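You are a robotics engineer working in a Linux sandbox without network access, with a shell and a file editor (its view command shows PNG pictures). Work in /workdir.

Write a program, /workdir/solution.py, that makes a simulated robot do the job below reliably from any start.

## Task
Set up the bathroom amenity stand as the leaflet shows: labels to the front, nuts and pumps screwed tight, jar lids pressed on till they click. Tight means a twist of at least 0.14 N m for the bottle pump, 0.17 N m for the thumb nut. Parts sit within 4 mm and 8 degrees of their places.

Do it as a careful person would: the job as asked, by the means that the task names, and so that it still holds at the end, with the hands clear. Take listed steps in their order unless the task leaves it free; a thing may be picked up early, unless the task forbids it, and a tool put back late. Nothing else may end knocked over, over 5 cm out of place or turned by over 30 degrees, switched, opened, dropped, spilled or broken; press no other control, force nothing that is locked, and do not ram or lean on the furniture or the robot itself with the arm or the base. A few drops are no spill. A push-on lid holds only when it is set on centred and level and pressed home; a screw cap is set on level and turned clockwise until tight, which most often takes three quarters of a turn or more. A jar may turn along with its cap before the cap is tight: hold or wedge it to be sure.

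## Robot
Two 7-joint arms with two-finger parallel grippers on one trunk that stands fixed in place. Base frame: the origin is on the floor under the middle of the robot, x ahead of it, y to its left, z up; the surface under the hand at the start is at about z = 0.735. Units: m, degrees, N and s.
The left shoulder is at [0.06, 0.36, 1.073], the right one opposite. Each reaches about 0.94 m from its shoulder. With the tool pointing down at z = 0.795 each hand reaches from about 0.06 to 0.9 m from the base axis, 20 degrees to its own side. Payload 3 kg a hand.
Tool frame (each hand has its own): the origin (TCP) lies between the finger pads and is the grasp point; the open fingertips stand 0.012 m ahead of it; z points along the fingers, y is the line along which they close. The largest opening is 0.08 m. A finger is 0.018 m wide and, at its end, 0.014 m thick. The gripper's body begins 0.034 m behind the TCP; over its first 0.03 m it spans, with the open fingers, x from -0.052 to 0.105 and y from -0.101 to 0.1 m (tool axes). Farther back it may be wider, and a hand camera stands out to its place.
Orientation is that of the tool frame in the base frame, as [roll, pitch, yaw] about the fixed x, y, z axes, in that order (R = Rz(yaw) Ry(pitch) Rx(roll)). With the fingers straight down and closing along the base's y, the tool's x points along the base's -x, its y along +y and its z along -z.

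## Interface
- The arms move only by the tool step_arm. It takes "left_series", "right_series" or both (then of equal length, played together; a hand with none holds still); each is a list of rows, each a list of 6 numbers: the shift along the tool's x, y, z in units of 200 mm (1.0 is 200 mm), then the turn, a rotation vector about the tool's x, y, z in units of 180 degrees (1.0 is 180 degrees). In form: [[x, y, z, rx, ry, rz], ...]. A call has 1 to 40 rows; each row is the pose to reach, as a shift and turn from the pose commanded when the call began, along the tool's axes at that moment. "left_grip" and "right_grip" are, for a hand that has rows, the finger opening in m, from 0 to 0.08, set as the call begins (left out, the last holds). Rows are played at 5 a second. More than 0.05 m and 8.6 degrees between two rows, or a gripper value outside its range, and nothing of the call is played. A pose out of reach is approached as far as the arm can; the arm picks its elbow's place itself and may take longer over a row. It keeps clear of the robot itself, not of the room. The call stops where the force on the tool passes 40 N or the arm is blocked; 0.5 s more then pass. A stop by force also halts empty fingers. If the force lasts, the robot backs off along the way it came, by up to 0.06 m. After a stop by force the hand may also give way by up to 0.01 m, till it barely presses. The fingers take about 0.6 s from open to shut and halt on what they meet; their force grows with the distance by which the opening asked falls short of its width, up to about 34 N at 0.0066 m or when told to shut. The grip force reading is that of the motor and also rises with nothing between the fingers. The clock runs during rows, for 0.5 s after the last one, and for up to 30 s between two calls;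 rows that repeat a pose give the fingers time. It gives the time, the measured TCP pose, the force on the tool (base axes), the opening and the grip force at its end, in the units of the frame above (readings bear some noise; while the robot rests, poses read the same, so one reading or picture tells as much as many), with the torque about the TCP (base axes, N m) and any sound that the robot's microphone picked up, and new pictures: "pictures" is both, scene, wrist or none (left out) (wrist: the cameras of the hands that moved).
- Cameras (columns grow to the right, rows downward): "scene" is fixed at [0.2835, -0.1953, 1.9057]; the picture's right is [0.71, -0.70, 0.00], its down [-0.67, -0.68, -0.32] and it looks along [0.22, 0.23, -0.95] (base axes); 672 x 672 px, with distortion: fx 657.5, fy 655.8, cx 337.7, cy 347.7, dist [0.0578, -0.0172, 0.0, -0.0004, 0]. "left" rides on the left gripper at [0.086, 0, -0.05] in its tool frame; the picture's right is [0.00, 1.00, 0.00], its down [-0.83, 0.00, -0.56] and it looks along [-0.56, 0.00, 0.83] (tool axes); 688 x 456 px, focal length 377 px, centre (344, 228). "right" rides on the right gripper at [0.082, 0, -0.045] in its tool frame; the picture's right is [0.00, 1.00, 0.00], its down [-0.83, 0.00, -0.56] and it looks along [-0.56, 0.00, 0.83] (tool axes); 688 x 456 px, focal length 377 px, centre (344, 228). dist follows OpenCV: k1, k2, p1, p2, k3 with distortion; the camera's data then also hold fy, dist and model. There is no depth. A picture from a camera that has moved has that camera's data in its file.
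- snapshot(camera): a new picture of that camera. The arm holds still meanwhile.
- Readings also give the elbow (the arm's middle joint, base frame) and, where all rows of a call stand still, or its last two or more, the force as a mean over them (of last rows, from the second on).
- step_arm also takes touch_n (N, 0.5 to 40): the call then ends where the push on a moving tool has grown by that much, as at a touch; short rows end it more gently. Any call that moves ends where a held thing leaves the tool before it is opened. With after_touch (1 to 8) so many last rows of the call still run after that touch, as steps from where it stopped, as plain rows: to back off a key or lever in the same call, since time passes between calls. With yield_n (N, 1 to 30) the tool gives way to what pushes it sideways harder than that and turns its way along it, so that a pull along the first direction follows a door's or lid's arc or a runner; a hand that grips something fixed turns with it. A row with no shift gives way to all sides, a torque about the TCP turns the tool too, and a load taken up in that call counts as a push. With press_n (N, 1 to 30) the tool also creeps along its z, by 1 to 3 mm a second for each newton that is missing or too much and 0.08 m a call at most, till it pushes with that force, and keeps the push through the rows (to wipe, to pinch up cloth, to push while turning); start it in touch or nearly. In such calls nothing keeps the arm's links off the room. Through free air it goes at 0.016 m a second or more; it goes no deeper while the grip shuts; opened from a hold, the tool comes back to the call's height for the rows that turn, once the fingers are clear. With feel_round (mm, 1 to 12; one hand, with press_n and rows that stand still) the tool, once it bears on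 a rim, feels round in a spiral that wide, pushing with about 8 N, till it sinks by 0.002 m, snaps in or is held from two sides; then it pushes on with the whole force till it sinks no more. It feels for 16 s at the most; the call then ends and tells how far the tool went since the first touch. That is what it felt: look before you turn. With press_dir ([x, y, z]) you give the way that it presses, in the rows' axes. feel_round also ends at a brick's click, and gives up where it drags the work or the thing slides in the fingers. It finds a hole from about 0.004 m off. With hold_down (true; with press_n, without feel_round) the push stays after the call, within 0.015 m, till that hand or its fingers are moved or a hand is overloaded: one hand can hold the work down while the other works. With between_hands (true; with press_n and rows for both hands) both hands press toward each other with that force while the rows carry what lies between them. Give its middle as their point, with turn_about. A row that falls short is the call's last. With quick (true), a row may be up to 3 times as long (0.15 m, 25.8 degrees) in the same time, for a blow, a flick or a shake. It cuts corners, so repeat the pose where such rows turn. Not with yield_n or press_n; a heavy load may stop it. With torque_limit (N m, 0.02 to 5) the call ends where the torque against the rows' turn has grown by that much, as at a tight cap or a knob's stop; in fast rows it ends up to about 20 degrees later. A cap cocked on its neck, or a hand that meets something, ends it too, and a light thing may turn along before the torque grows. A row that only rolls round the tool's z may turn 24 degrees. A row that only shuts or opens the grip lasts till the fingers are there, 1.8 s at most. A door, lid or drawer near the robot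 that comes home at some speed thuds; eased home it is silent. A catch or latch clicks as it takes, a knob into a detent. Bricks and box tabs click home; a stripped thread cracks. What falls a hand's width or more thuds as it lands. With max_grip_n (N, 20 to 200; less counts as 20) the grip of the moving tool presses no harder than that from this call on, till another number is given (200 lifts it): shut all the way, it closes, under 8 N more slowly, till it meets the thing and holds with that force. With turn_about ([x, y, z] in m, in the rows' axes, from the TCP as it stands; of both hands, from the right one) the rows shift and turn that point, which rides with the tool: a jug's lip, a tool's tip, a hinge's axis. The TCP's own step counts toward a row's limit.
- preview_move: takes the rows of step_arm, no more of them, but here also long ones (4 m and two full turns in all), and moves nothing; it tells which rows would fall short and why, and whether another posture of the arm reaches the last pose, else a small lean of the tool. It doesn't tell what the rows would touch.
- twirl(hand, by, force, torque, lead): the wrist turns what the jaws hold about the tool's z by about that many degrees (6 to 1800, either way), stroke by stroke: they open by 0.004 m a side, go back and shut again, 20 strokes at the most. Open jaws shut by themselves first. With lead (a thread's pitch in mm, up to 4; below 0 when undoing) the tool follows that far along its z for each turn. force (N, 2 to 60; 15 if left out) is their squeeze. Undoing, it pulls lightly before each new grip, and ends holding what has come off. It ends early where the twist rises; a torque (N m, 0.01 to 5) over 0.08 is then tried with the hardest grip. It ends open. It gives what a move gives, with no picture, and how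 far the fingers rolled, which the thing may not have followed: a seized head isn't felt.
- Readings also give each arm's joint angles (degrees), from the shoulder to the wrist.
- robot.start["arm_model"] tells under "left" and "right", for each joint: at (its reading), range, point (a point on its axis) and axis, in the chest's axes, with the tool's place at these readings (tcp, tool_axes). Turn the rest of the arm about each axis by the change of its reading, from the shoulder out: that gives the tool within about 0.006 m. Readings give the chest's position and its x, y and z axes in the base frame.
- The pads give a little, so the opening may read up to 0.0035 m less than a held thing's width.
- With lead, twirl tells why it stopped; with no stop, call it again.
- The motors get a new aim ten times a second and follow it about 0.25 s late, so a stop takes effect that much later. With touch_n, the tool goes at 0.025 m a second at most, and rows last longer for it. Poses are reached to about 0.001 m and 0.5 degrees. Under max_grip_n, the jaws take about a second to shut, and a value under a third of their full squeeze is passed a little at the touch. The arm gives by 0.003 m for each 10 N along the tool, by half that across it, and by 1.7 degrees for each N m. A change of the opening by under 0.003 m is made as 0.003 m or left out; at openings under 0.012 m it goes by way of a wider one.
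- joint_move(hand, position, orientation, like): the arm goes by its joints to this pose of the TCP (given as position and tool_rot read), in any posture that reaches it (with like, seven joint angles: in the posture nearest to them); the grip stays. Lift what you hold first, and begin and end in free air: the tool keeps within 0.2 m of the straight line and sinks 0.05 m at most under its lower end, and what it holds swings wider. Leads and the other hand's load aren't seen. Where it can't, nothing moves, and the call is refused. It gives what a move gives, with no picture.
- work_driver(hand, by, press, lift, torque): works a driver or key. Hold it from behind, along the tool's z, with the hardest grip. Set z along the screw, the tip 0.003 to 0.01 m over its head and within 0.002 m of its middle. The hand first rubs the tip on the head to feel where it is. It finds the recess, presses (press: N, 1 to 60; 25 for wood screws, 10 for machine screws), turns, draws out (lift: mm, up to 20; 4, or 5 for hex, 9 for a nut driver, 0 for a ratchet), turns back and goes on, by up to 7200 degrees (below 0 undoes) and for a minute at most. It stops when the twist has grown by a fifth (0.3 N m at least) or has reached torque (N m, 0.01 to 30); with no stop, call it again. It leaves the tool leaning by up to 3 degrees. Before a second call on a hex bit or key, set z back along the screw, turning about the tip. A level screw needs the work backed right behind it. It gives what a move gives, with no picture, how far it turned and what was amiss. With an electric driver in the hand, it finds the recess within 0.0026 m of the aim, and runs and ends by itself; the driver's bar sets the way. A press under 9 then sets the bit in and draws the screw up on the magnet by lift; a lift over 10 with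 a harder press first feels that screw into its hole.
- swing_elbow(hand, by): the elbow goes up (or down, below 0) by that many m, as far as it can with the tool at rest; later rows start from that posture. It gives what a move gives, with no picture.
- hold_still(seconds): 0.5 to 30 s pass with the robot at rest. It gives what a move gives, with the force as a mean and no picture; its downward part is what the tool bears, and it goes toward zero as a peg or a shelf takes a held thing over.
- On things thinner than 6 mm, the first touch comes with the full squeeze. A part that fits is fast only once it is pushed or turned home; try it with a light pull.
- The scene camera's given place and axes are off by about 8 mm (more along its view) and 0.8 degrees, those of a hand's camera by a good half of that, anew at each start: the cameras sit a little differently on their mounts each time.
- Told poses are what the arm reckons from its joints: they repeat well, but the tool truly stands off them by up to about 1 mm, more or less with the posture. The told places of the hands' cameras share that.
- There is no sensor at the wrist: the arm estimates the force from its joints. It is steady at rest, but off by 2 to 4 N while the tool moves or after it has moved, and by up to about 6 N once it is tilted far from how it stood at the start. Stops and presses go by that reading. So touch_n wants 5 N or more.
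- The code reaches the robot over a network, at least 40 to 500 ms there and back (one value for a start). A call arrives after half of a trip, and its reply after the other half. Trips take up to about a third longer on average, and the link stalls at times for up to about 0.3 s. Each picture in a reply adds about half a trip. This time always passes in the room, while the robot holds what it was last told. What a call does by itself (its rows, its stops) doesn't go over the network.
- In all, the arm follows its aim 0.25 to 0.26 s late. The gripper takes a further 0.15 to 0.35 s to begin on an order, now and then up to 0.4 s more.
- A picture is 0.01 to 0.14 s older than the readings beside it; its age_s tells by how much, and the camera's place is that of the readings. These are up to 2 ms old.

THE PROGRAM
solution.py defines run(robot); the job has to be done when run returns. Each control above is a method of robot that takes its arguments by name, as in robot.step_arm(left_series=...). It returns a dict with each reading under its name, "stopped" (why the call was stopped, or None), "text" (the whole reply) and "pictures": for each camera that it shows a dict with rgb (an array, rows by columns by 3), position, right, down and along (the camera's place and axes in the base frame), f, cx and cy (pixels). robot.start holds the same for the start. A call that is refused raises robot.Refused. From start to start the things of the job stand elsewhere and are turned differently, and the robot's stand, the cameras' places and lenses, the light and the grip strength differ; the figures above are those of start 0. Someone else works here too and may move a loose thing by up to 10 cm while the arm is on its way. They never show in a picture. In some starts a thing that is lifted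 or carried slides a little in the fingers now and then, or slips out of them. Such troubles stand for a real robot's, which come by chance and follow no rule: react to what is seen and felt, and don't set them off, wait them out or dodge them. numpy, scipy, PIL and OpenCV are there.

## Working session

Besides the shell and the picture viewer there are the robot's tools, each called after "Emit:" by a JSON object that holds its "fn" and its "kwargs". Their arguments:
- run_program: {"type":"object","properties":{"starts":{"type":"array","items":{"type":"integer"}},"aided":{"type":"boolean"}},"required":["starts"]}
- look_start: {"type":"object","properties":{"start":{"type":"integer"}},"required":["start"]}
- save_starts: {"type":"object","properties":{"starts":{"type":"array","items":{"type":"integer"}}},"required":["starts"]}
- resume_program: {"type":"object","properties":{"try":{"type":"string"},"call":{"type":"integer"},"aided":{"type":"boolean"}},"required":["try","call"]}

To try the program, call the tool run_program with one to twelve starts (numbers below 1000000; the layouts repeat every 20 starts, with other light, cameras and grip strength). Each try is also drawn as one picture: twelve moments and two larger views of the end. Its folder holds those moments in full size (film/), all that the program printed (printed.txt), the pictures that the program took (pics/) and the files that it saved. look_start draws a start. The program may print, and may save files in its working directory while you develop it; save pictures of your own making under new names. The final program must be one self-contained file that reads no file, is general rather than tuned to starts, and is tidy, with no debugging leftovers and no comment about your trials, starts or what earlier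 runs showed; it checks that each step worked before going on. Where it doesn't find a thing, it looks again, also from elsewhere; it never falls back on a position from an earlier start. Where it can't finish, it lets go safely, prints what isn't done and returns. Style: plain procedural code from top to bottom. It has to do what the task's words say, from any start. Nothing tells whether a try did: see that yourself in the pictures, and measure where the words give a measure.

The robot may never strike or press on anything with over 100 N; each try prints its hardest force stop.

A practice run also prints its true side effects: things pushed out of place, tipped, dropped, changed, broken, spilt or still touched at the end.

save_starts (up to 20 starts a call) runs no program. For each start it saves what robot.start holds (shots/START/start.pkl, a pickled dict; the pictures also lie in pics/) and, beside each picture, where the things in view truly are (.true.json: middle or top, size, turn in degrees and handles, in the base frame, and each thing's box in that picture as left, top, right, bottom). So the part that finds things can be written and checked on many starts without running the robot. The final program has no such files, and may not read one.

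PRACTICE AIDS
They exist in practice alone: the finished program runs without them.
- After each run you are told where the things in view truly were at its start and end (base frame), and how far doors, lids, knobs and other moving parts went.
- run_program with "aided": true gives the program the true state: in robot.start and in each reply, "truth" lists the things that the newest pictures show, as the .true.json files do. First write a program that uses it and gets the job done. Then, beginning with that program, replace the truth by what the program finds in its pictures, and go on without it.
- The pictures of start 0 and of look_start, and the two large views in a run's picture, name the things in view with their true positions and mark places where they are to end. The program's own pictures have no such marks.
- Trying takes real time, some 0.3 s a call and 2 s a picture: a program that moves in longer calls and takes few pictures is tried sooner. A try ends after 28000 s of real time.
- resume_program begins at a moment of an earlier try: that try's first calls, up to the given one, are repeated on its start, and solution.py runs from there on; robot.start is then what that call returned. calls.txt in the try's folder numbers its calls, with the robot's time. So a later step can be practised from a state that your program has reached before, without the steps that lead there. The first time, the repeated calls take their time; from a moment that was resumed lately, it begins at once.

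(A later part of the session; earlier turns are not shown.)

```bash
cd /workdir; ls; ls src dev; wc -l src/*.py; cat src/a_shapes.py
```

```text
__pycache__
dev
pics
runs
shots
solution.py
src
src_012
src_013
src_014
start0
dev:
allplan.sh
base0.py
base1.py
cal0.py
cal14.pkl
ed.py
fake.py
lg.sh
mont.py
names.py
off.py
ortho.py
shape0.py
side.py
t_cal.py
t_cal2.py
t_col.py
t_crop.py
t_det.py
t_elbow.py
t_fall.py
t_flow.py
t_hard.py
t_hook.py
t_leaf.py
t_loc.py
t_niche.py
t_noz.py
t_opts.py
t_plan.py
t_post.py
t_see.py
t_shape.py
t_stand.py
t_why.py
t_world.py
world0.pkl
world1.pkl
world10.pkl
world11.pkl
world13.pkl
world15.pkl
world16.pkl
world17.pkl
world19.pkl
world2.pkl
world3.pkl
world5.pkl
world6.pkl
world7.pkl
world8.pkl

src:
a_shapes.py
b_arm.py
build.sh
c_camera.py
d_vision.py
dev.sh
e_plan.py
f_parts.py
g_hands.py
h_main.py
z_dev.py
   295 src/a_shapes.py
   294 src/b_arm.py
   278 src/c_camera.py
   428 src/d_vision.py
   254 src/e_plan.py
   167 src/f_parts.py
   293 src/g_hands.py
   102 src/h_main.py
    67 src/z_dev.py
  2178 total
"""Sets up the bathroom amenity stand.

Lengths are in mm and angles in degrees. A pose is a 4 x 4 matrix in the stand's frame: the origin
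lies on the table under the middle of the stand, x points to its back, y to its left and z up.
"""
import itertools

import cv2
import numpy as np
from scipy.optimize import least_squares
from scipy.spatial import ConvexHull
from scipy.spatial.transform import Rotation

# ---------------------------------------------------------------- poses

UP = np.array([0.0, 0.0, 1.0])
DOWN = np.diag([-1.0, 1.0, -1.0, 1.0])


def pose(x=0.0, y=0.0, z=0.0, yaw=0.0, pitch=0.0, bank=0.0):
    turn = Rotation.from_euler("xyz", [bank, pitch, yaw], degrees=True)
    return frame(turn.as_matrix(), [x, y, z])


def frame(axes, origin):
    """Pose, or array of poses, with these axes and this origin."""
    result = np.zeros(np.shape(axes)[:-2] + (4, 4))
    result[..., :3, :3], result[..., :3, 3], result[..., 3, 3] = axes, origin, 1.0
    return result


def nudge(step):
    """Pose, or array of poses, from a shift and a rotation vector."""
    step = np.asarray(step, float)
    return frame(Rotation.from_rotvec(step[..., 3:], degrees=True).as_matrix(), step[..., :3])


def as_step(place):
    return np.r_[place[:3, 3], Rotation.from_matrix(place[:3, :3]).as_rotvec(degrees=True)]


def shifted(place, shift):
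    return frame(place[..., :3, :3], place[..., :3, 3] + shift)


def inv(place):
    return np.linalg.inv(place)


def moved(place, points):
    return points @ np.swapaxes(place[..., :3, :3], -1, -2) + place[..., None, :3, 3]


def norm(vectors):
    return np.linalg.norm(vectors, axis=-1)


def unit(vectors):
    return vectors / (norm(vectors)[..., None] + 1e-9)


def dot(a, b):
    return (a * b).sum(-1)


def angle(a, b):
    return np.degrees(np.arccos(np.clip(dot(unit(a), unit(b)), -1, 1)))


# ---------------------------------------------------------------- shapes


def ring(z, a, b=None, corner=None, count=40):
    """Level outline at height z: a circle, or a rectangle with round corners."""
    b, corner = b or a, a if corner is None else corner
    t = (np.arange(count) + 0.5) * 2 * np.pi / count
    x = np.sign(np.cos(t)) * (a - corner) + corner * np.cos(t)
    y = np.sign(np.sin(t)) * (b - corner) + corner * np.sin(t)
    return np.c_[x, y, np.full(count, z)]


def stack(*rings):
    """Corner points of a convex solid."""
    return np.vstack([ring(*sizes) for sizes in rings])


def block(x0, x1, y0, y1, z0, z1, corner=0.0, place=np.eye(4)):
    """Box with round upright edges: its pose, half sizes and corner radius."""
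    middle = pose((x0 + x1) / 2, (y0 + y1) / 2, (z0 + z1) / 2)
    return place @ middle, np.abs([x1 - x0, y1 - y0, z1 - z0]) / 2, corner


def rod(radius, z0, z1, x=0.0, y=0.0):
    return block(x - radius, x + radius, y - radius, y + radius, z0, z1, radius)


def bundle(blocks):
    """The blocks as arrays: inverse poses, half sizes and corner radii."""
    places, halves, corners = zip(*blocks)
    return inv(np.array(places)), np.array(halves), np.array(corners, float)


def distances(blocks, points):
    """Signed distance from each block of a bundle to each point."""
    inverse, half, corner = blocks
    local = np.abs(moved(inverse, points)) - half[:, None]
    x, y = local[..., 0] + corner[:, None], local[..., 1] + corner[:, None]
    side = np.hypot(np.maximum(x, 0), np.maximum(y, 0)) + np.minimum(np.maximum(x, y), 0)
    side, z = side - corner[:, None], local[..., 2]
    return np.hypot(np.maximum(side, 0), np.maximum(z, 0)) + np.minimum(np.maximum(side, z), 0)


def patch(xs, ys, zs):
    """All points that have one each of these coordinates."""
    return np.stack(np.meshgrid(xs, ys, zs), -1).reshape(-1, 3).astype(float)


def shell(blocks, spacing):
    """Points that cover the surface of these blocks."""
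    points = []
    for place, half, corner in blocks:
        grid = patch(*(np.linspace(-h, h, int(np.ceil(2 * h / spacing)) + 1) for h in half))
        grid = grid[(np.abs(grid) > half - 1e-6).any(1)]
        core = np.clip(grid[:, :2], corner - half[:2], half[:2] - corner)
        out = grid[:, :2] - core
        grid[:, :2] = core + unit(out) * np.minimum(norm(out), corner)[:, None]
        points.append(moved(place, grid))
    return np.vstack(points)


def grips(width, heights, yaws, leans, cost=0.0, backs=(0,), spots=((0, 0),)):
    """Ways to hold a thing: the tool's pose in the thing's frame, the width there and a cost."""
    return [(pose(*spot, z, yaw, lean) @ DOWN @ pose(z=-back), width, cost + 0.15 * rank + back / 20)
            for rank, (spot, z) in enumerate((spot, z) for spot in spots for z in heights)
            for yaw in yaws for lean in leans for back in backs]


ROUND, SQUARE = range(0, 360, 15), range(0, 360, 90)
SLIGHT = (0, 6, -6, 12, -12, 19, -19, 26, -26, 34, -34)
SLANT = SLIGHT + (45, -45, 56, -56, 68, -68)
STEEP = SLANT + (79, -79, 90, -90, 101, -101, 112, -112)
BELOW = [180 + lean for lean in SLANT]
LABEL = np.array([[-22, -17.1, 23], [-22, 17.1, 23], [-22, 17.1, 62.7], [-22, -17.1, 62.7]])
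CARD = np.array([[0, -27.5, 0], [0, 27.5, 0], [0, 27.5, 74], [0, -27.5, 74]])
AHEAD = np.array([1.0, 0.0, 0.0])
ON_ITS_SIDE = [pose(pitch=90) @ pose(yaw=yaw) for yaw in SQUARE]
ON_ITS_HEAD = [pose(pitch=180)]

# solids: convex pieces of the outline; lines: sharp edges, with the way they face; blocks: the room
# that the thing takes; yaws: turns about its axis that leave its place the same; rests: ways to lie;
# settle: the tilt from which it safely drops on to its foot.
KINDS = {
    "bottle": dict(
        solids=[stack((0, 20, 20, 3), (2.5, 22, 22, 4.8), (76.6, 21.9, 21.9, 4.8), (79, 19, 19, 3.8)),
                stack((79, 10.7), (101, 10.7), (102, 10))],
        lines=[(ring(102, 7.7), UP), (LABEL, -AHEAD)],
        blocks=[block(-22, 22, -22, 22, 0, 79, 4.8), rod(10.7, 79, 102)],
        grips=grips(21.4, [95], ROUND, SLANT)
        + grips(44, [48, 60, 35, 72, 22], SQUARE, STEEP, 0.3, (0, 10, 18)),
        yaws=[0], rests=ON_ITS_SIDE, settle=7),
    "bar": dict(
        solids=[stack((0, 19, 130, 0, 4), (8, 19, 130, 0, 4))],
        lines=[(ring(8, 12.4) + [0, y, 0], UP) for y in (-65, 0, 65)]
        + [(ring(8, 3.7, count=16) + [0, y, 0], UP) for y in (-115, 115)],
        blocks=[block(-19, 19, -130, 130, 0, 8)],
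        grips=grips(38, [13.7, 9], (90, 270), (0,))
        + grips(38, [14.7, 9], (90, 270), SLIGHT[1:], 0.3, spots=((0, 0), (0, 20), (0, -20))),
        yaws=[0, 180], rests=[], settle=14),
    "nut": dict(
        solids=[stack((0, 11), (1, 11.9), (11, 11.9), (17, 10.4))],
        lines=[(ring(17, 10.4), UP)],
        blocks=[rod(11.8, 0, 17)],
        grips=grips(23, [14.5], ROUND, SLIGHT) + grips(23, [12], ROUND, STEEP, 0.2, (3, 6))
        + grips(23, [4], ROUND, BELOW, 0.2, (2, 6))
        + grips(22.5, [24], ROUND, (0,), 2.0) + grips(23.5, [-7], ROUND, (180,), 2.0)
        + [(pose(0, 0, 8.5, yaw, 0, 90) @ grip, width, cost) for yaw in (90, 270)
           for grip, width, cost in grips(17, [12], (0, 180), (0,), 2.0)],
        yaws=ROUND, rests=ON_ITS_SIDE[:1] + ON_ITS_HEAD, settle=24),
    "pump": dict(
        solids=[stack((0, 15), (15.5, 14.8), (19, 12.5)), stack((23, 10.7), (36, 10.7), (37, 9.8)),
                moved(pose(z=33.05, pitch=-90), stack((5, 2.65, 3.2, 1.8, 16), (24.4, 2.65, 3.2, 1.8, 16))),
                stack((-73, 2.5, 2.5, 2.5, 12), (0, 2.5, 2.5, 2.5, 12))],
        lines=[],
        blocks=[rod(15, 0, 17), rod(11, 17, 37), block(-24.5, 0, -3.2, 3.2, 30.5, 36), rod(2.5, -73, 0)],
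        grips=grips(30, [15, 17.5], [yaw for yaw in ROUND if abs(yaw % 180 - 90) > 40], SLIGHT)
        + grips(30, [12, 15, 8], ROUND, STEEP[9:], 0.2, (2, 5)),
        yaws=[-4], rests=[ON_ITS_SIDE[0] @ pose(yaw=yaw) for yaw in ROUND[::2]], settle=0),
    "sign": dict(
        solids=[stack((0, 2.4, 27.5, 0, 4), (74, 2.4, 27.5, 0, 4))],
        lines=[(CARD + 2.4 * way, way) for way in (AHEAD, -AHEAD)],
        blocks=[block(-2.4, 2.4, -27.5, 27.5, 0, 74)],
        grips=grips(4.8, [68], (90, 270), SLIGHT)
        + grips(55, [62, 50], (0, 180), STEEP, 1.0, (0, 11, 13.5, 16, 19)),
        yaws=[0, 180], rests=ON_ITS_SIDE[:1], settle=0),
    "jar": dict(
        solids=[stack((0, 21), (1.2, 22), (52, 22.1))],
        lines=[(ring(52, 18.8), UP), (ring(52, 22.1), UP)],
        blocks=[rod(22, 0, 52)],
        grips=grips(44, [44, 50, 30], ROUND, STEEP) + grips(44, [22, 10], ROUND, BELOW),
        yaws=ROUND, rests=ON_ITS_SIDE[:1] + ON_ITS_HEAD, settle=14),
    "lid": dict(
        solids=[stack((6.5, 22.4), (17, 22.4), (17.4, 22.1)), stack((0, 18.3), (6.5, 18.3))],
        lines=[(ring(17.4, 22.1), UP), (ring(0, 18.3), -UP)],
        blocks=[rod(22.5, 6.5, 17.5), rod(18.3, 0, 6.5)],
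        grips=grips(44.5, [19], ROUND, SLANT) + grips(44.5, [3.5, 1], ROUND, BELOW)
        + grips(44.5, [24.2], ROUND, (0,), 2.0) + grips(36.6, [-6.8], ROUND, (180,), 2.0),
        yaws=ROUND, rests=ON_ITS_SIDE[:1] + ON_ITS_HEAD, settle=24),
    "mug": dict(
        solids=[stack((0, 24.9), (1.5, 25.9), (78, 28.6))],
        lines=[(ring(78, 25.3), UP), (ring(78, 28.6), UP)],
        blocks=[rod(27.3, 0, 39), rod(28.6, 39, 78)],
        grips=grips(57, [70, 77], ROUND, SLANT) + grips(55.5, [52, 38], ROUND, STEEP, 0.3, (0, 8))
        + grips(54.5, [26, 14], ROUND, BELOW, 0, (0, 8)),
        yaws=ROUND, rests=[pose(pitch=88)] + ON_ITS_HEAD, settle=14),
    "dish": dict(
        solids=[stack((0, 25.2, 36.5, 4.4), (1.5, 26.4, 37.7, 5.4), (24, 26.8, 38.1, 5.4))],
        lines=[(ring(24, 23.7, 35, 2.4), UP), (ring(24, 26.7, 38, 5.4), UP)],
        blocks=[block(-26.7, 26.7, -38, 38, 0, 8, 5.4), block(-26.7, -23.7, -35, 35, 8, 24),
                block(23.7, 26.7, -35, 35, 8, 24), block(-24, 24, -38, -35, 8, 24),
                block(-24, 24, 35, 38, 8, 24)],
        grips=grips(53.4, [24.5, 18], (90, 270), SLANT) + grips(53.4, [6, 0], (90, 270), BELOW)
        + grips(3, [24.5], (90, 270), SLIGHT, 0.3, spots=((-25.2, 0), (25.2, 0)))
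        + grips(3, [25], (0, 180), SLANT, 1.0, spots=((0, -36.5), (0, 36.5))),
        yaws=[0, 180], rests=ON_ITS_SIDE[:2] + ON_ITS_HEAD, settle=24),
    "soap": dict(
        solids=[stack(*[(z, 18 - cut, 28 - cut, 7.7 - cut)
                        for rise, cut in ((6.7, 0), (3.5, 0.8), (1.1, 3.1), (0, 6.5))
                        for z in (rise, 26 - rise)])],
        lines=[],
        blocks=[block(-18, 18, -28, 28, 0, 26, 7.7)],
        grips=grips(56, [24.5], (0, 180), SLIGHT[:5]) + grips(56, [18], (0, 180), STEEP, 0.3, (0, 6))
        + grips(36, [18], (90, 270), STEEP, 0.3, (0, 6)) + grips(55, [29.5], (0, 180), SLIGHT[:5], 2.0),
        yaws=[0, 180], rests=ON_ITS_SIDE[:2], settle=24),
}

# What tells a thing's foot from its top: light points, dark points and the way they face.
PRINTS = dict(nut=[(ring(0, 7.5, count=12), ring(0, 1.2, count=6), -UP)],
              sign=[(patch(2.4 * way[0], range(-10, 11, 2), (61, 62.5, 64)),
                     patch(2.4 * way[0], range(-10, 11, 2), (11.5, 13)), way) for way in (AHEAD, -AHEAD)])

# The stand: heights, light-floored pockets (x, y, half sizes, corner radius) and posts.
BOARD, FLOOR, SLAB, POST, STUD = 9.0, 16.9, 27.4, 98.0, 115.0
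SLAB_OUTLINE = (-1.0, 0.0, 85.35, 186.7, 0.0)
POCKETS = [(45, y, 22.5, 22.5, 0) for y in (107, 42, -23)] \
    + [(-45, y, 27.1, 27.1, 27.1) for y in (148, 78)] \
    + [(-45, y, 22.6, 22.6, 22.6) for y in (12, -50)] + [(-45, -132.2, 27.65, 38.8, 0)]
POSTS = (157, -73)

# What stands fixed round the stand. The first blocks are tops on which things rest.
TOPS = [block(-385, 485, -614, 659, -100, 0), block(-120, 188, -428, 428, -50, BOARD),
        block(-86.4, 84.4, -186.7, 186.7, -50, SLAB)]
FIXTURES = [rod(8, SLAB, POST, 45, y) for y in POSTS] + [rod(2.7, POST, STUD, 45, y) for y in POSTS] \
    + [block(120, 170, 231, 414, 0, 90), block(10, 60, -412, -398, 0, 23),
       block(130, 180, 84, 92, 0, 21), block(130, 180, -92, -84, 0, 21)]
WALLS = [block(48, 900, 540, 760, -100, 1500), block(-900, 900, -900, -614, -100, 1500),
         block(485, 900, -900, 900, -100, 1500),
         block(0, 200, -335, 335, -100, 310, place=pose(212, pitch=24))]

# The leaflet's steps: each part with its kind, its colour, its place and the part that it goes on.
PARTS = [
    ("shampoo bottle", "bottle", "orange", (45, 107, FLOOR), None),
    ("shower gel bottle", "bottle", "green", (45, 42, FLOOR), None),
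    ("body lotion bottle", "bottle", "purple", (45, -23, FLOOR), None),
    ("locking bar", "bar", "metal", (45, 42, POST), None),
    ("left thumb nut", "nut", "brass", (45, 157, 106), "locking bar"),
    ("right thumb nut", "nut", "brass", (45, -73, 106), "locking bar"),
    ("shampoo pump", "pump", "black", (45, 107, 107), "shampoo bottle"),
    ("shower gel pump", "pump", "black", (45, 42, 107), "shower gel bottle"),
    ("body lotion pump", "pump", "black", (45, -23, 107), "body lotion bottle"),
    ("sign", "sign", "teal", (45.4, -138.2, FLOOR), None),
    ("blue jar", "jar", "blue", (-45, 12, FLOOR), None),
    ("pink jar", "jar", "pink", (-45, -50, FLOOR), None),
    ("blue jar's lid", "lid", "tan", (-45, 12, 62.8), "blue jar"),
    ("pink jar's lid", "lid", "tan", (-45, -50, 62.8), "pink jar"),
    ("right mug", "mug", "white", (-45, 78, FLOOR), None),
    ("left mug", "mug", "white", (-45, 148, FLOOR), None),
    ("soap dish", "dish", "white", (-45, -132.2, FLOOR), None),
    ("soap", "soap", "yellow", (-45, -132.2, FLOOR + 8.2), "soap dish"),
]

# For each kind: how far over its place it is let go or starts to screw, and how deep it is in by then.
SEATS = dict(bottle=(0, 10.5), bar=(0, 21), nut=(6.4, 3), pump=(9.5, 76), sign=(0, 10.5), jar=(0, 10.5),
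             lid=(0, 6.5), mug=(0, 10.5), dish=(0, 10.5), soap=(5.3, 13))
CAPS = ("nut", "pump", "lid")

# Where the holders beside the stand would have their parts; these are the first poses to be checked.
HOLDERS = dict(bar=[pose(155, 0, 21)], sign=[pose(35, -405, BOARD, 90)],
               pump=[pose(145, y, 90) for y in (261, 323, 385)])

# ---------------------------------------------------------------- state

arms = {}    # for each hand: readings, calibration and what it holds
things = {}  # for each part: kind, colour, pose and whether it is in its place
link = {}    # the robot and its last reply
```

```bash
cd /workdir; cat src/g_hands.py
```

```text
# ---------------------------------------------------------------- handling

STILL = [np.zeros(6)]
THREADS = dict(nut=(1.0, 245, 32), pump=(3.0, 180, 40))  # lead, stroke and opening for the way back


def glide(hand, goal, step, **options):
    """Moves straight to the goal in steps of this length; tells why it stopped."""
    return follow(hand, between(tool_pose(hand), goal, step, 3) + [goal] * 2, **options)


def grasp(name, move, force=200):
    """Checks from just above that the thing is still there, and shuts the fingers on it."""
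    hand, thing = move["hand"], things[name]
    tool = thing["pose"] @ move["taken"]
    link["aim"] = hand, tool
    travel(hand, shifted(tool, 60 * way_out(tool)), move["wide"], picture=True)
    view = take_view(hand)
    place = fit_pose(name, thing["pose"], [view], (8, 6, 4, 3, 2), (2, 2, 0.3, 0.3, 0.3, 1))
    mark, share = agreement(name, place, view)
    log("before grasp", name, mark, share, as_step(place @ inv(pose(*place[:3, 3]))  @ inv(frame(thing["pose"][:3, :3], np.zeros(3))))[3:], (place - thing["pose"])[:3, 3], "view", view["id"])  # DEV
    if mark < 0.35 and share > 0.3 and norm(thing["pose"][:3, 3] - thing["doubted"]) > 3:
        thing["doubted"], link["aim"] = thing["pose"][:3, 3], None
        raise RuntimeError("it has been moved")
    if mark > 0.5:
        thing["pose"], tool = place, place @ move["taken"]
    stopped = glide(hand, shifted(tool, 42 * way_out(tool)), 10) or glide(hand, tool, 3, touch_n=9)
    if stopped and norm((tool_pose(hand) - tool)[:3, 3]) > 2.5:
        raise RuntimeError("the fingers met something")
    play(hand, STILL, 0, max_grip_n=force)
    if not -4 < opening(hand) - move["width"] < 3 + move["spread"] or opening(hand) < 1:
        play(hand, STILL, move["wide"])
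        raise RuntimeError("the fingers didn't find it")
    arms[hand].update(holds=name, grip=move["grip"], width=opening(hand))


def pick(name, move):
    """Takes the thing and lifts it clear; lets go again if it is held back."""
    grasp(name, move)
    hand, kind, tool = move["hand"], things[name]["kind"], tool_pose(move["hand"])
    lifted = shifted(tool, (85 if kind == "pump" else 60) * way_out(tool))
    if glide(hand, lifted, 5, touch_n=10 if kind in CAPS else 14):
        play(hand, STILL * 5)
        if holding(hand):
            glide(hand, tool, 2, touch_n=9)
            release(hand, move["wide"])
        raise RuntimeError("it can't be lifted")


def withdraw(hand):
    """Draws the open fingers away from a thing; gives a picture of it."""
    tool = tool_pose(hand)
    if glide(hand, shifted(tool, 60 * way_out(tool)), 5, picture=True, touch_n=11):
        glide(hand, tool, 3, touch_n=9)
        raise RuntimeError("the fingers are caught")
    return take_view(hand)


def release(hand, wide):
    """Lets go of the held thing; gives a picture of it."""
    arm = arms[hand]
    things[arm["holds"]]["pose"] = tool_pose(hand) @ inv(arm["grip"])
    arm.update(holds=None, grip=None)
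    play(hand, STILL, wide)
    if opening(hand) < min(wide, 80) - 5:
        play(hand, STILL, opening(hand) - 4)
    return withdraw(hand)


def aim_at(name, target, view):
    """The target as this view shows it: by the stand, or by the bottle or jar that takes the part."""
    seen, base = stand_as_seen(view), things[name]["base"]
    if things[name]["kind"] in ("pump", "lid"):
        place = fit_pose(base, seen @ things[base]["goal"], [view], (6, 4, 3, 2), (1, 1, 0.1, 0.1, 0.1, 0.5))
        mark, share = agreement(base, place, view)
        log("base", base, mark, share, (place - seen @ things[base]["goal"])[:3, 3])  # DEV
        if mark < 0.15 and share > 0.35:
            things[base]["done"] = False
            raise RuntimeError(f"the {base} has left its place")
        if mark > 0.5 and share > 0.2:
            seen = shifted(seen, (place - seen @ things[base]["goal"])[:3, 3] * [1, 1, 0])
    return seen @ target


def lower(hand, goal, depth, beyond):
    """Lowers the held thing into a seat of this depth till it bears; tells how far it stays above it."""
    entry = shifted(goal, (depth + 5) * UP)
    stopped = glide(hand, entry, 6)
    if depth > 30 and not stopped:
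        stopped = glide(hand, shifted(goal, (depth - 8) * UP), 1.5, touch_n=7) \
            or glide(hand, shifted(goal, 8 * UP), 4, touch_n=8)
    if not stopped:
        glide(hand, shifted(goal, -beyond * UP), 1.2, touch_n=7)
    return (tool_pose(hand) - goal)[2, 3]


def feel_in(hand, goal):
    """Feels round on the rim for the seat; tells how far the thing stays above it."""
    play(hand, STILL * 5, press_n=8, feel_round=3, press_dir=(-tool_pose(hand)[2, :3]).tolist())
    return (tool_pose(hand) - goal)[2, 3]


def probe(hand, goal, depth):
    """Tries the seat again at points round the goal; tells how far the thing stays above it."""
    for yaw in (180, 0, 120, 300, 240, 60):
        above = lower(hand, shifted(goal, 1.7 * pose(yaw=yaw)[:3, 0]), depth, 5)
        if above < depth - 3 or not holding(hand):
            break
    return above


def start_thread(hand, width):
    """Turns a cap that has been set on as far as the arm can in one go; gives the opening to leave it by."""
    name, grip = arms[hand]["holds"], arms[hand]["grip"]
    place, lead = tool_pose(hand) @ inv(grip), THREADS[things[name]["kind"]][0]
    path, wide, link["rooms"] = [], width + 5, {}
    for turn in range(8, 185, 8):
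        turned = place @ pose(z=-lead * turn / 360 - min(turn / 50, 0.6), yaw=-turn)
        cost, room = room_cost(hand, name, shifted(turned, UP), grip, width)
        if not np.isfinite(cost + strain(hand, turned @ grip)):
            break
        path, wide = path + [turned @ grip], room
    log("start thread", len(path) * 8)  # DEV
    follow(hand, path + path[-1:], torque_limit=0.45)
    return wide


def put(name, move):
    """Carries the held thing to its target, seats it there and lets go; gives a picture of it."""
    hand, kind, arm = move["hand"], things[name]["kind"], arms[move["hand"]]
    final, depth, slack = move["final"], move["depth"], 1.4 if kind in THREADS else 3.5
    for _ in range(5):
        link["aim"] = hand, move["target"] @ arm["grip"]
        travel(hand, shifted(move["target"], (depth + 28) * UP) @ arm["grip"], picture=True)
        view = take_view(hand)
        if move["spread"] < 3 and fit_in_hand(view):
            link["rooms"] = {}
            move = dict(move, **best_put(hand, name, arm["grip"], move["width"], move["targets"], 20))
            if not np.isfinite(move["cost"]):
                raise RuntimeError("it has slid too far")
            continue
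        goal = (aim_at(name, move["target"], view) if final else move["target"]) @ arm["grip"]
        above = lower(hand, goal, depth, 0 if kind == "soap" and final else 5 + move["spread"])
        log("lowered", name, above)  # DEV
        if final and slack < above < depth + 3 and kind not in ("bar", "soap") and holding(hand):
            if norm(arm["grip"][:2, 3]) < 20:
                above = feel_in(hand, goal)
            elif above > depth - 3:
                above = probe(hand, goal, depth)
            log("felt", name, above, (tool_pose(hand) - goal)[:3, 3])  # DEV
        if not holding(hand):
            raise RuntimeError("it has slipped out")
        if above < (max(slack, 2) if final else 7 + move["spread"]):
            threaded = final and kind in THREADS
            return release(hand, start_thread(hand, move["width"]) if threaded else move["release"])
        glide(hand, shifted(goal, (depth + 15) * UP), 6)
    raise RuntimeError("it doesn't go into its seat")


def holding(hand):
    return arms[hand]["holds"] is not None and opening(hand) > min(0.5 * arms[hand]["width"], 4)


def best_station(name, holds, width, turn=0):
    """The cheapest hand and grip for working on a thing where it is, with room for a clockwise turn."""
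    link["rooms"], place, best = {}, things[name]["pose"], NO_MOVE
    for hand in arms:
        costs = reach_cost(hand, place @ holds) + 0.3 * arms[hand]["resting"]
        spare = posture(hand, place @ holds)["roll"] - turn - ROLL_RANGE[hand][0]
        costs = np.where(spare > 10, costs + np.maximum(30 - spare, 0) / 25, np.inf)
        for index in np.argsort(costs):
            if costs[index] < best["cost"]:
                room, wide = room_cost(hand, name, place, holds[index], width)
                if costs[index] + room < best["cost"]:
                    best = dict(cost=costs[index] + room, hand=hand, taken=holds[index], grip=holds[index],
                                width=width, spread=0, wide=wide)
    if best is NO_MOVE:
        raise RuntimeError("no hand has room there")
    return best


def clear_nozzle(hand):
    """Turns the jaws round a pump to where they have room to open wider than its nozzle reaches."""
    across = tool_pose(hand)[:3, 1]
    turns = np.degrees(np.arctan2(across[1], across[0])) + np.array([-360, -180, 0, 180, 360])
    able = np.abs(roll_of(hand) - turns - np.mean(ROLL_RANGE[hand])) < 150
    roll(hand, min(turns[able], key=abs))
    play(hand, STILL, 62)


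def tighten(name):
    """Screws a cap down, stroke by stroke, till it no longer turns."""
    thing, kind = things[name], things[name]["kind"]
    lead, stroke, wide = THREADS[kind]
    thing["pose"] = levelled(kind, thing["pose"], 30)
    usual, width, _ = KINDS[kind]["grips"][0]
    holds = np.array([grip for grip, _, _ in KINDS[kind]["grips"] if np.allclose(grip[:, 2:], usual[:, 2:])])
    move = best_station(name, holds, width, stroke + 25)
    hand = move["hand"]
    grasp(name, move, 32)
    arms[hand]["holds"], home = None, tool_pose(hand)
    drop, ahead, stops = max(thing["pose"][2, 3] - thing["goal"][2, 3], 0) + 0.8, 0, 0
    due = 360 * drop / lead
    while stops < 3 and due > -900:
        if opening(hand) > width + 4:
            play(hand, STILL, 0)
        if abs(opening(hand) - width) > 4:
            play(hand, STILL, wide)
            raise RuntimeError("the fingers lost it")
        start, turn = tool_pose(hand), max(stroke - ahead, 25)
        sink, near = np.clip(drop - (home - start)[2, 3], 0, lead * turn / 360), stops or due < turn
        stopped = roll(hand, turn, (0, 0, sink), 10 if near else 23.5, torque_limit=0.28 if near else 0.38)
        turned = (as_step(inv(start) @ tool_pose(hand))[5] + 60) % 360 - 60
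        play(hand, STILL, wide)
        log("stroke", name, bool(stopped), turned, (home - start)[2, 3], due, stops)  # DEV
        due, ahead = due - max(turned, 30), ahead + turned
        stops = stops + 1 if stopped and turned < 100 else int(bool(stopped))
        if ahead > stroke - 3 and stops < 3:
            ahead -= stroke
            roll(hand, -stroke)
    thing["pose"] = pose(*tool_pose(hand)[:2, 3], thing["goal"][2, 3])
    if kind == "pump":
        clear_nozzle(hand)
    return withdraw(hand)


def press(name):
    """Presses a lid home with the fingertips."""
    things[name]["pose"] = levelled("lid", things[name]["pose"], 30)
    move = best_station(name, np.array([pose(z=36, yaw=yaw) @ DOWN for yaw in ROUND]), 0)
    hand, tool = move["hand"], things[name]["pose"] @ move["grip"]
    link["aim"] = hand, tool
    travel(hand, shifted(tool, 40 * UP), max(move["wide"] - 4, 0))
    glide(hand, tool, 8)
    if not glide(hand, shifted(tool, -11 * UP), 1.2, touch_n=7):
        raise RuntimeError("the fingers didn't find it")
    for force in (14, 22, 30):
        play(hand, STILL * 8, press_n=force)
        log("press", force, tool_pose(hand)[2, 3], link["heard"])  # DEV
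        if "snap" in link["heard"] and force > 20:
            break
    return withdraw(hand)


def set_aside(hand):
    """Sets the held thing down at the first station that the hand can reach with it."""
    name, grip, width, link["rooms"] = arms[hand]["holds"], arms[hand]["grip"], arms[hand]["width"], {}
    for _, targets, depth, _ in stations(name, tool_pose(hand) @ inv(grip)):
        move = best_put(hand, name, grip, width, targets, 14)
        if move is not NO_MOVE:
            put(name, dict(move, hand=hand, final=False, targets=targets, width=width, spread=0, depth=depth))
            return
    raise RuntimeError("there is no room to set it down")


def free_hand(hand, on_the_spot):
    """Backs the hand off into free air and rids it of what it holds."""
    arm, name = arms[hand], arms[hand]["holds"]
    play(hand, STILL * 3)
    tool = tool_pose(hand)
    if name and not holding(hand):
        log("lost", name)  # DEV
        place = tool @ inv(arm["grip"])
        things[name].update(pose=shifted(place, (BOARD - lowest(things[name]["kind"], place)) * UP), fell=True)
        arm.update(holds=None, grip=None)
    if arm["holds"] and on_the_spot:
        glide(hand, shifted(tool, -tool[2, 3] * UP), 2.5, touch_n=7)
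        things[name]["fell"] = True
        release(hand, opening(hand) + 12)
    elif tool[2, 3] < 230:
        glide(hand, shifted(tool, 60 * way_out(tool)), 5, touch_n=20)
    if tool_pose(hand)[2, 3] > 170:
        square_elbow(hand)
    if arm["holds"]:
        set_aside(hand)


def recover():
    """After a mishap, brings the hand at work into free air with nothing in it."""
    if link["aim"]:
        arms[link["aim"][0]]["failed"].append(link["aim"][1])
    for attempt in range(4):
        try:
            for hand in arms:
                if not arms[hand]["resting"]:
                    free_hand(hand, on_the_spot=attempt > 1)
            return
        except (RuntimeError, link["robot"].Refused) as trouble:
            log("TROUBLE in recover", trouble)  # DEV
            link["trouble"] = trouble
    raise RuntimeError(f"a hand can't be freed: {link['trouble']}")
```

```bash
cd /workdir; cat src/h_main.py src/z_dev.py src/dev.sh src/build.sh
```

```text
# ---------------------------------------------------------------- the job


def offset_from_goal(name):
    """How far the part is from its place: sideways, in height and in degrees."""
    thing = things[name]
    kind, way = thing["kind"], (thing["pose"] - thing["goal"])[:3, 3]
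    turn = angle(thing["pose"][:3, 2], UP)
    if kind != "pump" and len(KINDS[kind]["yaws"]) < 3:
        turn = min(norm(as_step(inv(thing["goal"] @ pose(yaw=yaw)) @ thing["pose"])[3:])
                   for yaw in KINDS[kind]["yaws"])
    return norm(way[:2]), way[2], turn


def advance(name, views):
    """Looks at the part and takes the next step with it; gives the pictures taken on leaving it."""
    thing = things[name]
    if thing["base"] and not things[thing["base"]]["done"]:
        return []
    locate(name, views)
    kind, (aside, above, turn) = thing["kind"], offset_from_goal(name)
    log("offset", name, aside, above, turn)  # DEV
    seated = thing["fastened"] and above < 2.5 if kind in CAPS else abs(above) < 3.3
    if seated and turn < 6.5 and aside < (3.3 if kind == "soap" else 8):
        thing["done"] = True
        return []
    if kind in CAPS and aside < 8 and turn < 12 and above < SEATS[kind][0] + 4:
        if thing["fastened"] < 2 or above < max(SEATS[kind][0] - 2, 2.5):
            view = press(name) if kind == "lid" else tighten(name)
            thing.update(fastened=thing["fastened"] + 1, fell=False)
            return [view]
    move = plan_move(name)
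    thing.update(fastened=0, moves=thing["moves"] + (not move["final"]))
    pick(name, move)
    link["heard"] = ""
    return [put(name, move)]


def clear_bar(name, views):
    """Takes the bar off its supports, where the bottles would soon be in the hand's way."""
    locate(name, views)
    if things[name]["pose"][0, 3] < -125:
        return None
    move = plan_move(name, park=True)
    pick(name, move)
    return [put(name, move)]


def persist(step, name):
    """Repeats a step with a part till it has no more to do, with new tries after mishaps."""
    views = []
    while things[name]["steps"] < 16:
        things[name]["steps"] += 1
        try:
            link["aim"] = None
            views = step(name, views)
            if not views:
                return
        except (RuntimeError, link["robot"].Refused) as trouble:
            log("TROUBLE", name, trouble)  # DEV
            link["trouble"], things[name]["fell"], views = trouble, True, []
            recover()
    raise RuntimeError(f"the {name} can't be brought into its place ({link['trouble']})")


def inspect():
    """Looks the stand over and takes back the tick from loose parts that are no longer as they were left."""
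    views = []
    for y in (110, -110, 0):
        aim = np.array([-25, y, 50.0])
        views.append(look(hand_for(aim), aim, 280, views[-1:]))
    for name, thing in things.items():
        chosen = best_views(views, middle_of(thing["kind"], thing["pose"]), name)
        log("inspect", name, [np.round(agreement(name, thing["pose"], view), 2).tolist() for view in chosen])  # DEV
        if thing["kind"] in ("sign", "jar", "lid", "mug", "dish", "soap") and chosen:
            thing["done"] = support(name, fit_pose(name, thing["pose"], chosen, (3, 2), [1] * 6), chosen) > 0.3


def undone():
    return [name for name in things if not things[name]["done"]]


def run(robot):
    wake(robot)
    try:
        survey()
        persist(clear_bar, "locking bar")
        for last_look in (True, False):
            while undone():
                log("=====", undone()[0], link["reply"]["time_s"]); save_state(undone()[0])  # DEV
                persist(advance, undone()[0])
            if last_look:
                inspect()
    except (RuntimeError, robot.Refused) as trouble:
        print("Stopped:", trouble)
    for hand in arms:
        try:
            if not arms[hand]["resting"]:
                rest(hand)
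        except (RuntimeError, robot.Refused) as trouble:
            print("Not back at rest:", trouble)
    print("Not done: " + ", ".join(undone()) if undone() else "The stand is set up.")


# ---- DEV
import pickle as _pickle, time as _time
_VIEWS, _T0, _CALLS = [], _time.time(), [0]
_LIMIT = 4200
np.set_printoptions(precision=2, suppress=True, linewidth=200)


def log(*a):
    with open("log.txt", "a") as f:
        print(*[round(float(x), 3) if isinstance(x, (float, np.floating)) else x for x in a], file=f)


def log_call(hand, steps, width, options):
    r = link["reply"]; _CALLS[0] += 1
    if _time.time() - _T0 > _LIMIT:
        raise TimeoutError("dev time limit")
    extra = [l for l in r["text"].split("\n") if not l.startswith(("left_", "right_", "chest", "time", "stops so", "stopped")) and "joints allow" not in l and "hardest press" not in l]
    p = posture(hand, tool_pose(hand)); t = tool_pose(hand)
    log(f"  c{_CALLS[0]} {hand[0]} t{r['time_s']} n{len(steps)} w{width and round(width, 1)}", {k: v for k, v in options.items() if not k.startswith(hand) and k != "pictures"} or "", t[:3, 3].round(1), t[:3, 2], "W", round(opening(hand), 1), "F", reading(hand, "wrist_force"),
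        "q", [round(q) for q in reading(hand, "joint angles")], "model", round(float(p["fold"])), round(float(p["roll"])), (r["stopped"] or "")[:110], extra or "")
    with open("post.txt", "a") as f:
        print(hand, *told_pose(hand)[:3].ravel(), *reading(hand, "joint angles"), *reading(hand, "elbow"), file=f)


def log_elbow(hand, before, square):
    after = np.array(reading(hand, "joint angles"))
    log("  e", hand[0], before.round(), "->", after.round(), "want", square.round(), link["reply"]["stopped"] or "")


def log_view(view, picture):
    view["id"] = len(_VIEWS)
    _VIEWS.append({**{k: v for k, v in view.items() if k != "rgb"}, "png": cv2.imencode(".png", np.asarray(picture["rgb"]))[1], "call": _CALLS[0], "truth": link["reply"].get("truth"),
                   "things": {n: dict(t) for n, t in things.items()}, "holds": arms[view["hand"]]["holds"], "grip": arms[view["hand"]]["grip"]})


def dump():
    _pickle.dump(dict(views=_VIEWS, arms=arms, things=things), open("views.pkl", "wb"))
    log("real", _time.time() - _T0, "cpu", _time.process_time())


def save_state(name):
    _pickle.dump(dict(arms=arms, things=things, wall=WALLS[3], call=_CALLS[0]), open(f"state_{list(things).index(name):02d}.pkl", "wb"))


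_run, _persist = globals().get("run"), globals().get("persist")


def persist(step, name):
    try:
        _persist(step, name)
    except RuntimeError as e:
        log("GAVE UP", name, e); print("gave up", name, e)
        link["gave"] = link.get("gave", 0) + 1; things[name]["done"] = True
        if link["gave"] > 2:
            raise


def run(robot):
    import traceback
    try:
        _run(robot)
    except Exception:
        log(traceback.format_exc()); print(traceback.format_exc()[-500:])
    finally:
        dump()
#!/bin/bash
cd /workdir/src; ./build.sh [a-h]_*.py; python3 -m pyflakes ../solution.py 2>/dev/null
#!/bin/bash
# usage: build.sh part...   (dev build)   |  build.sh final
cd /workdir/src
if [ "$1" = final ]; then cat [a-h]_*.py | grep -v '# DEV$' > ../solution.py
else cat "$@" z_dev.py > ../solution.py; fi
python3 -m py_compile ../solution.py && wc -l ../solution.py
```

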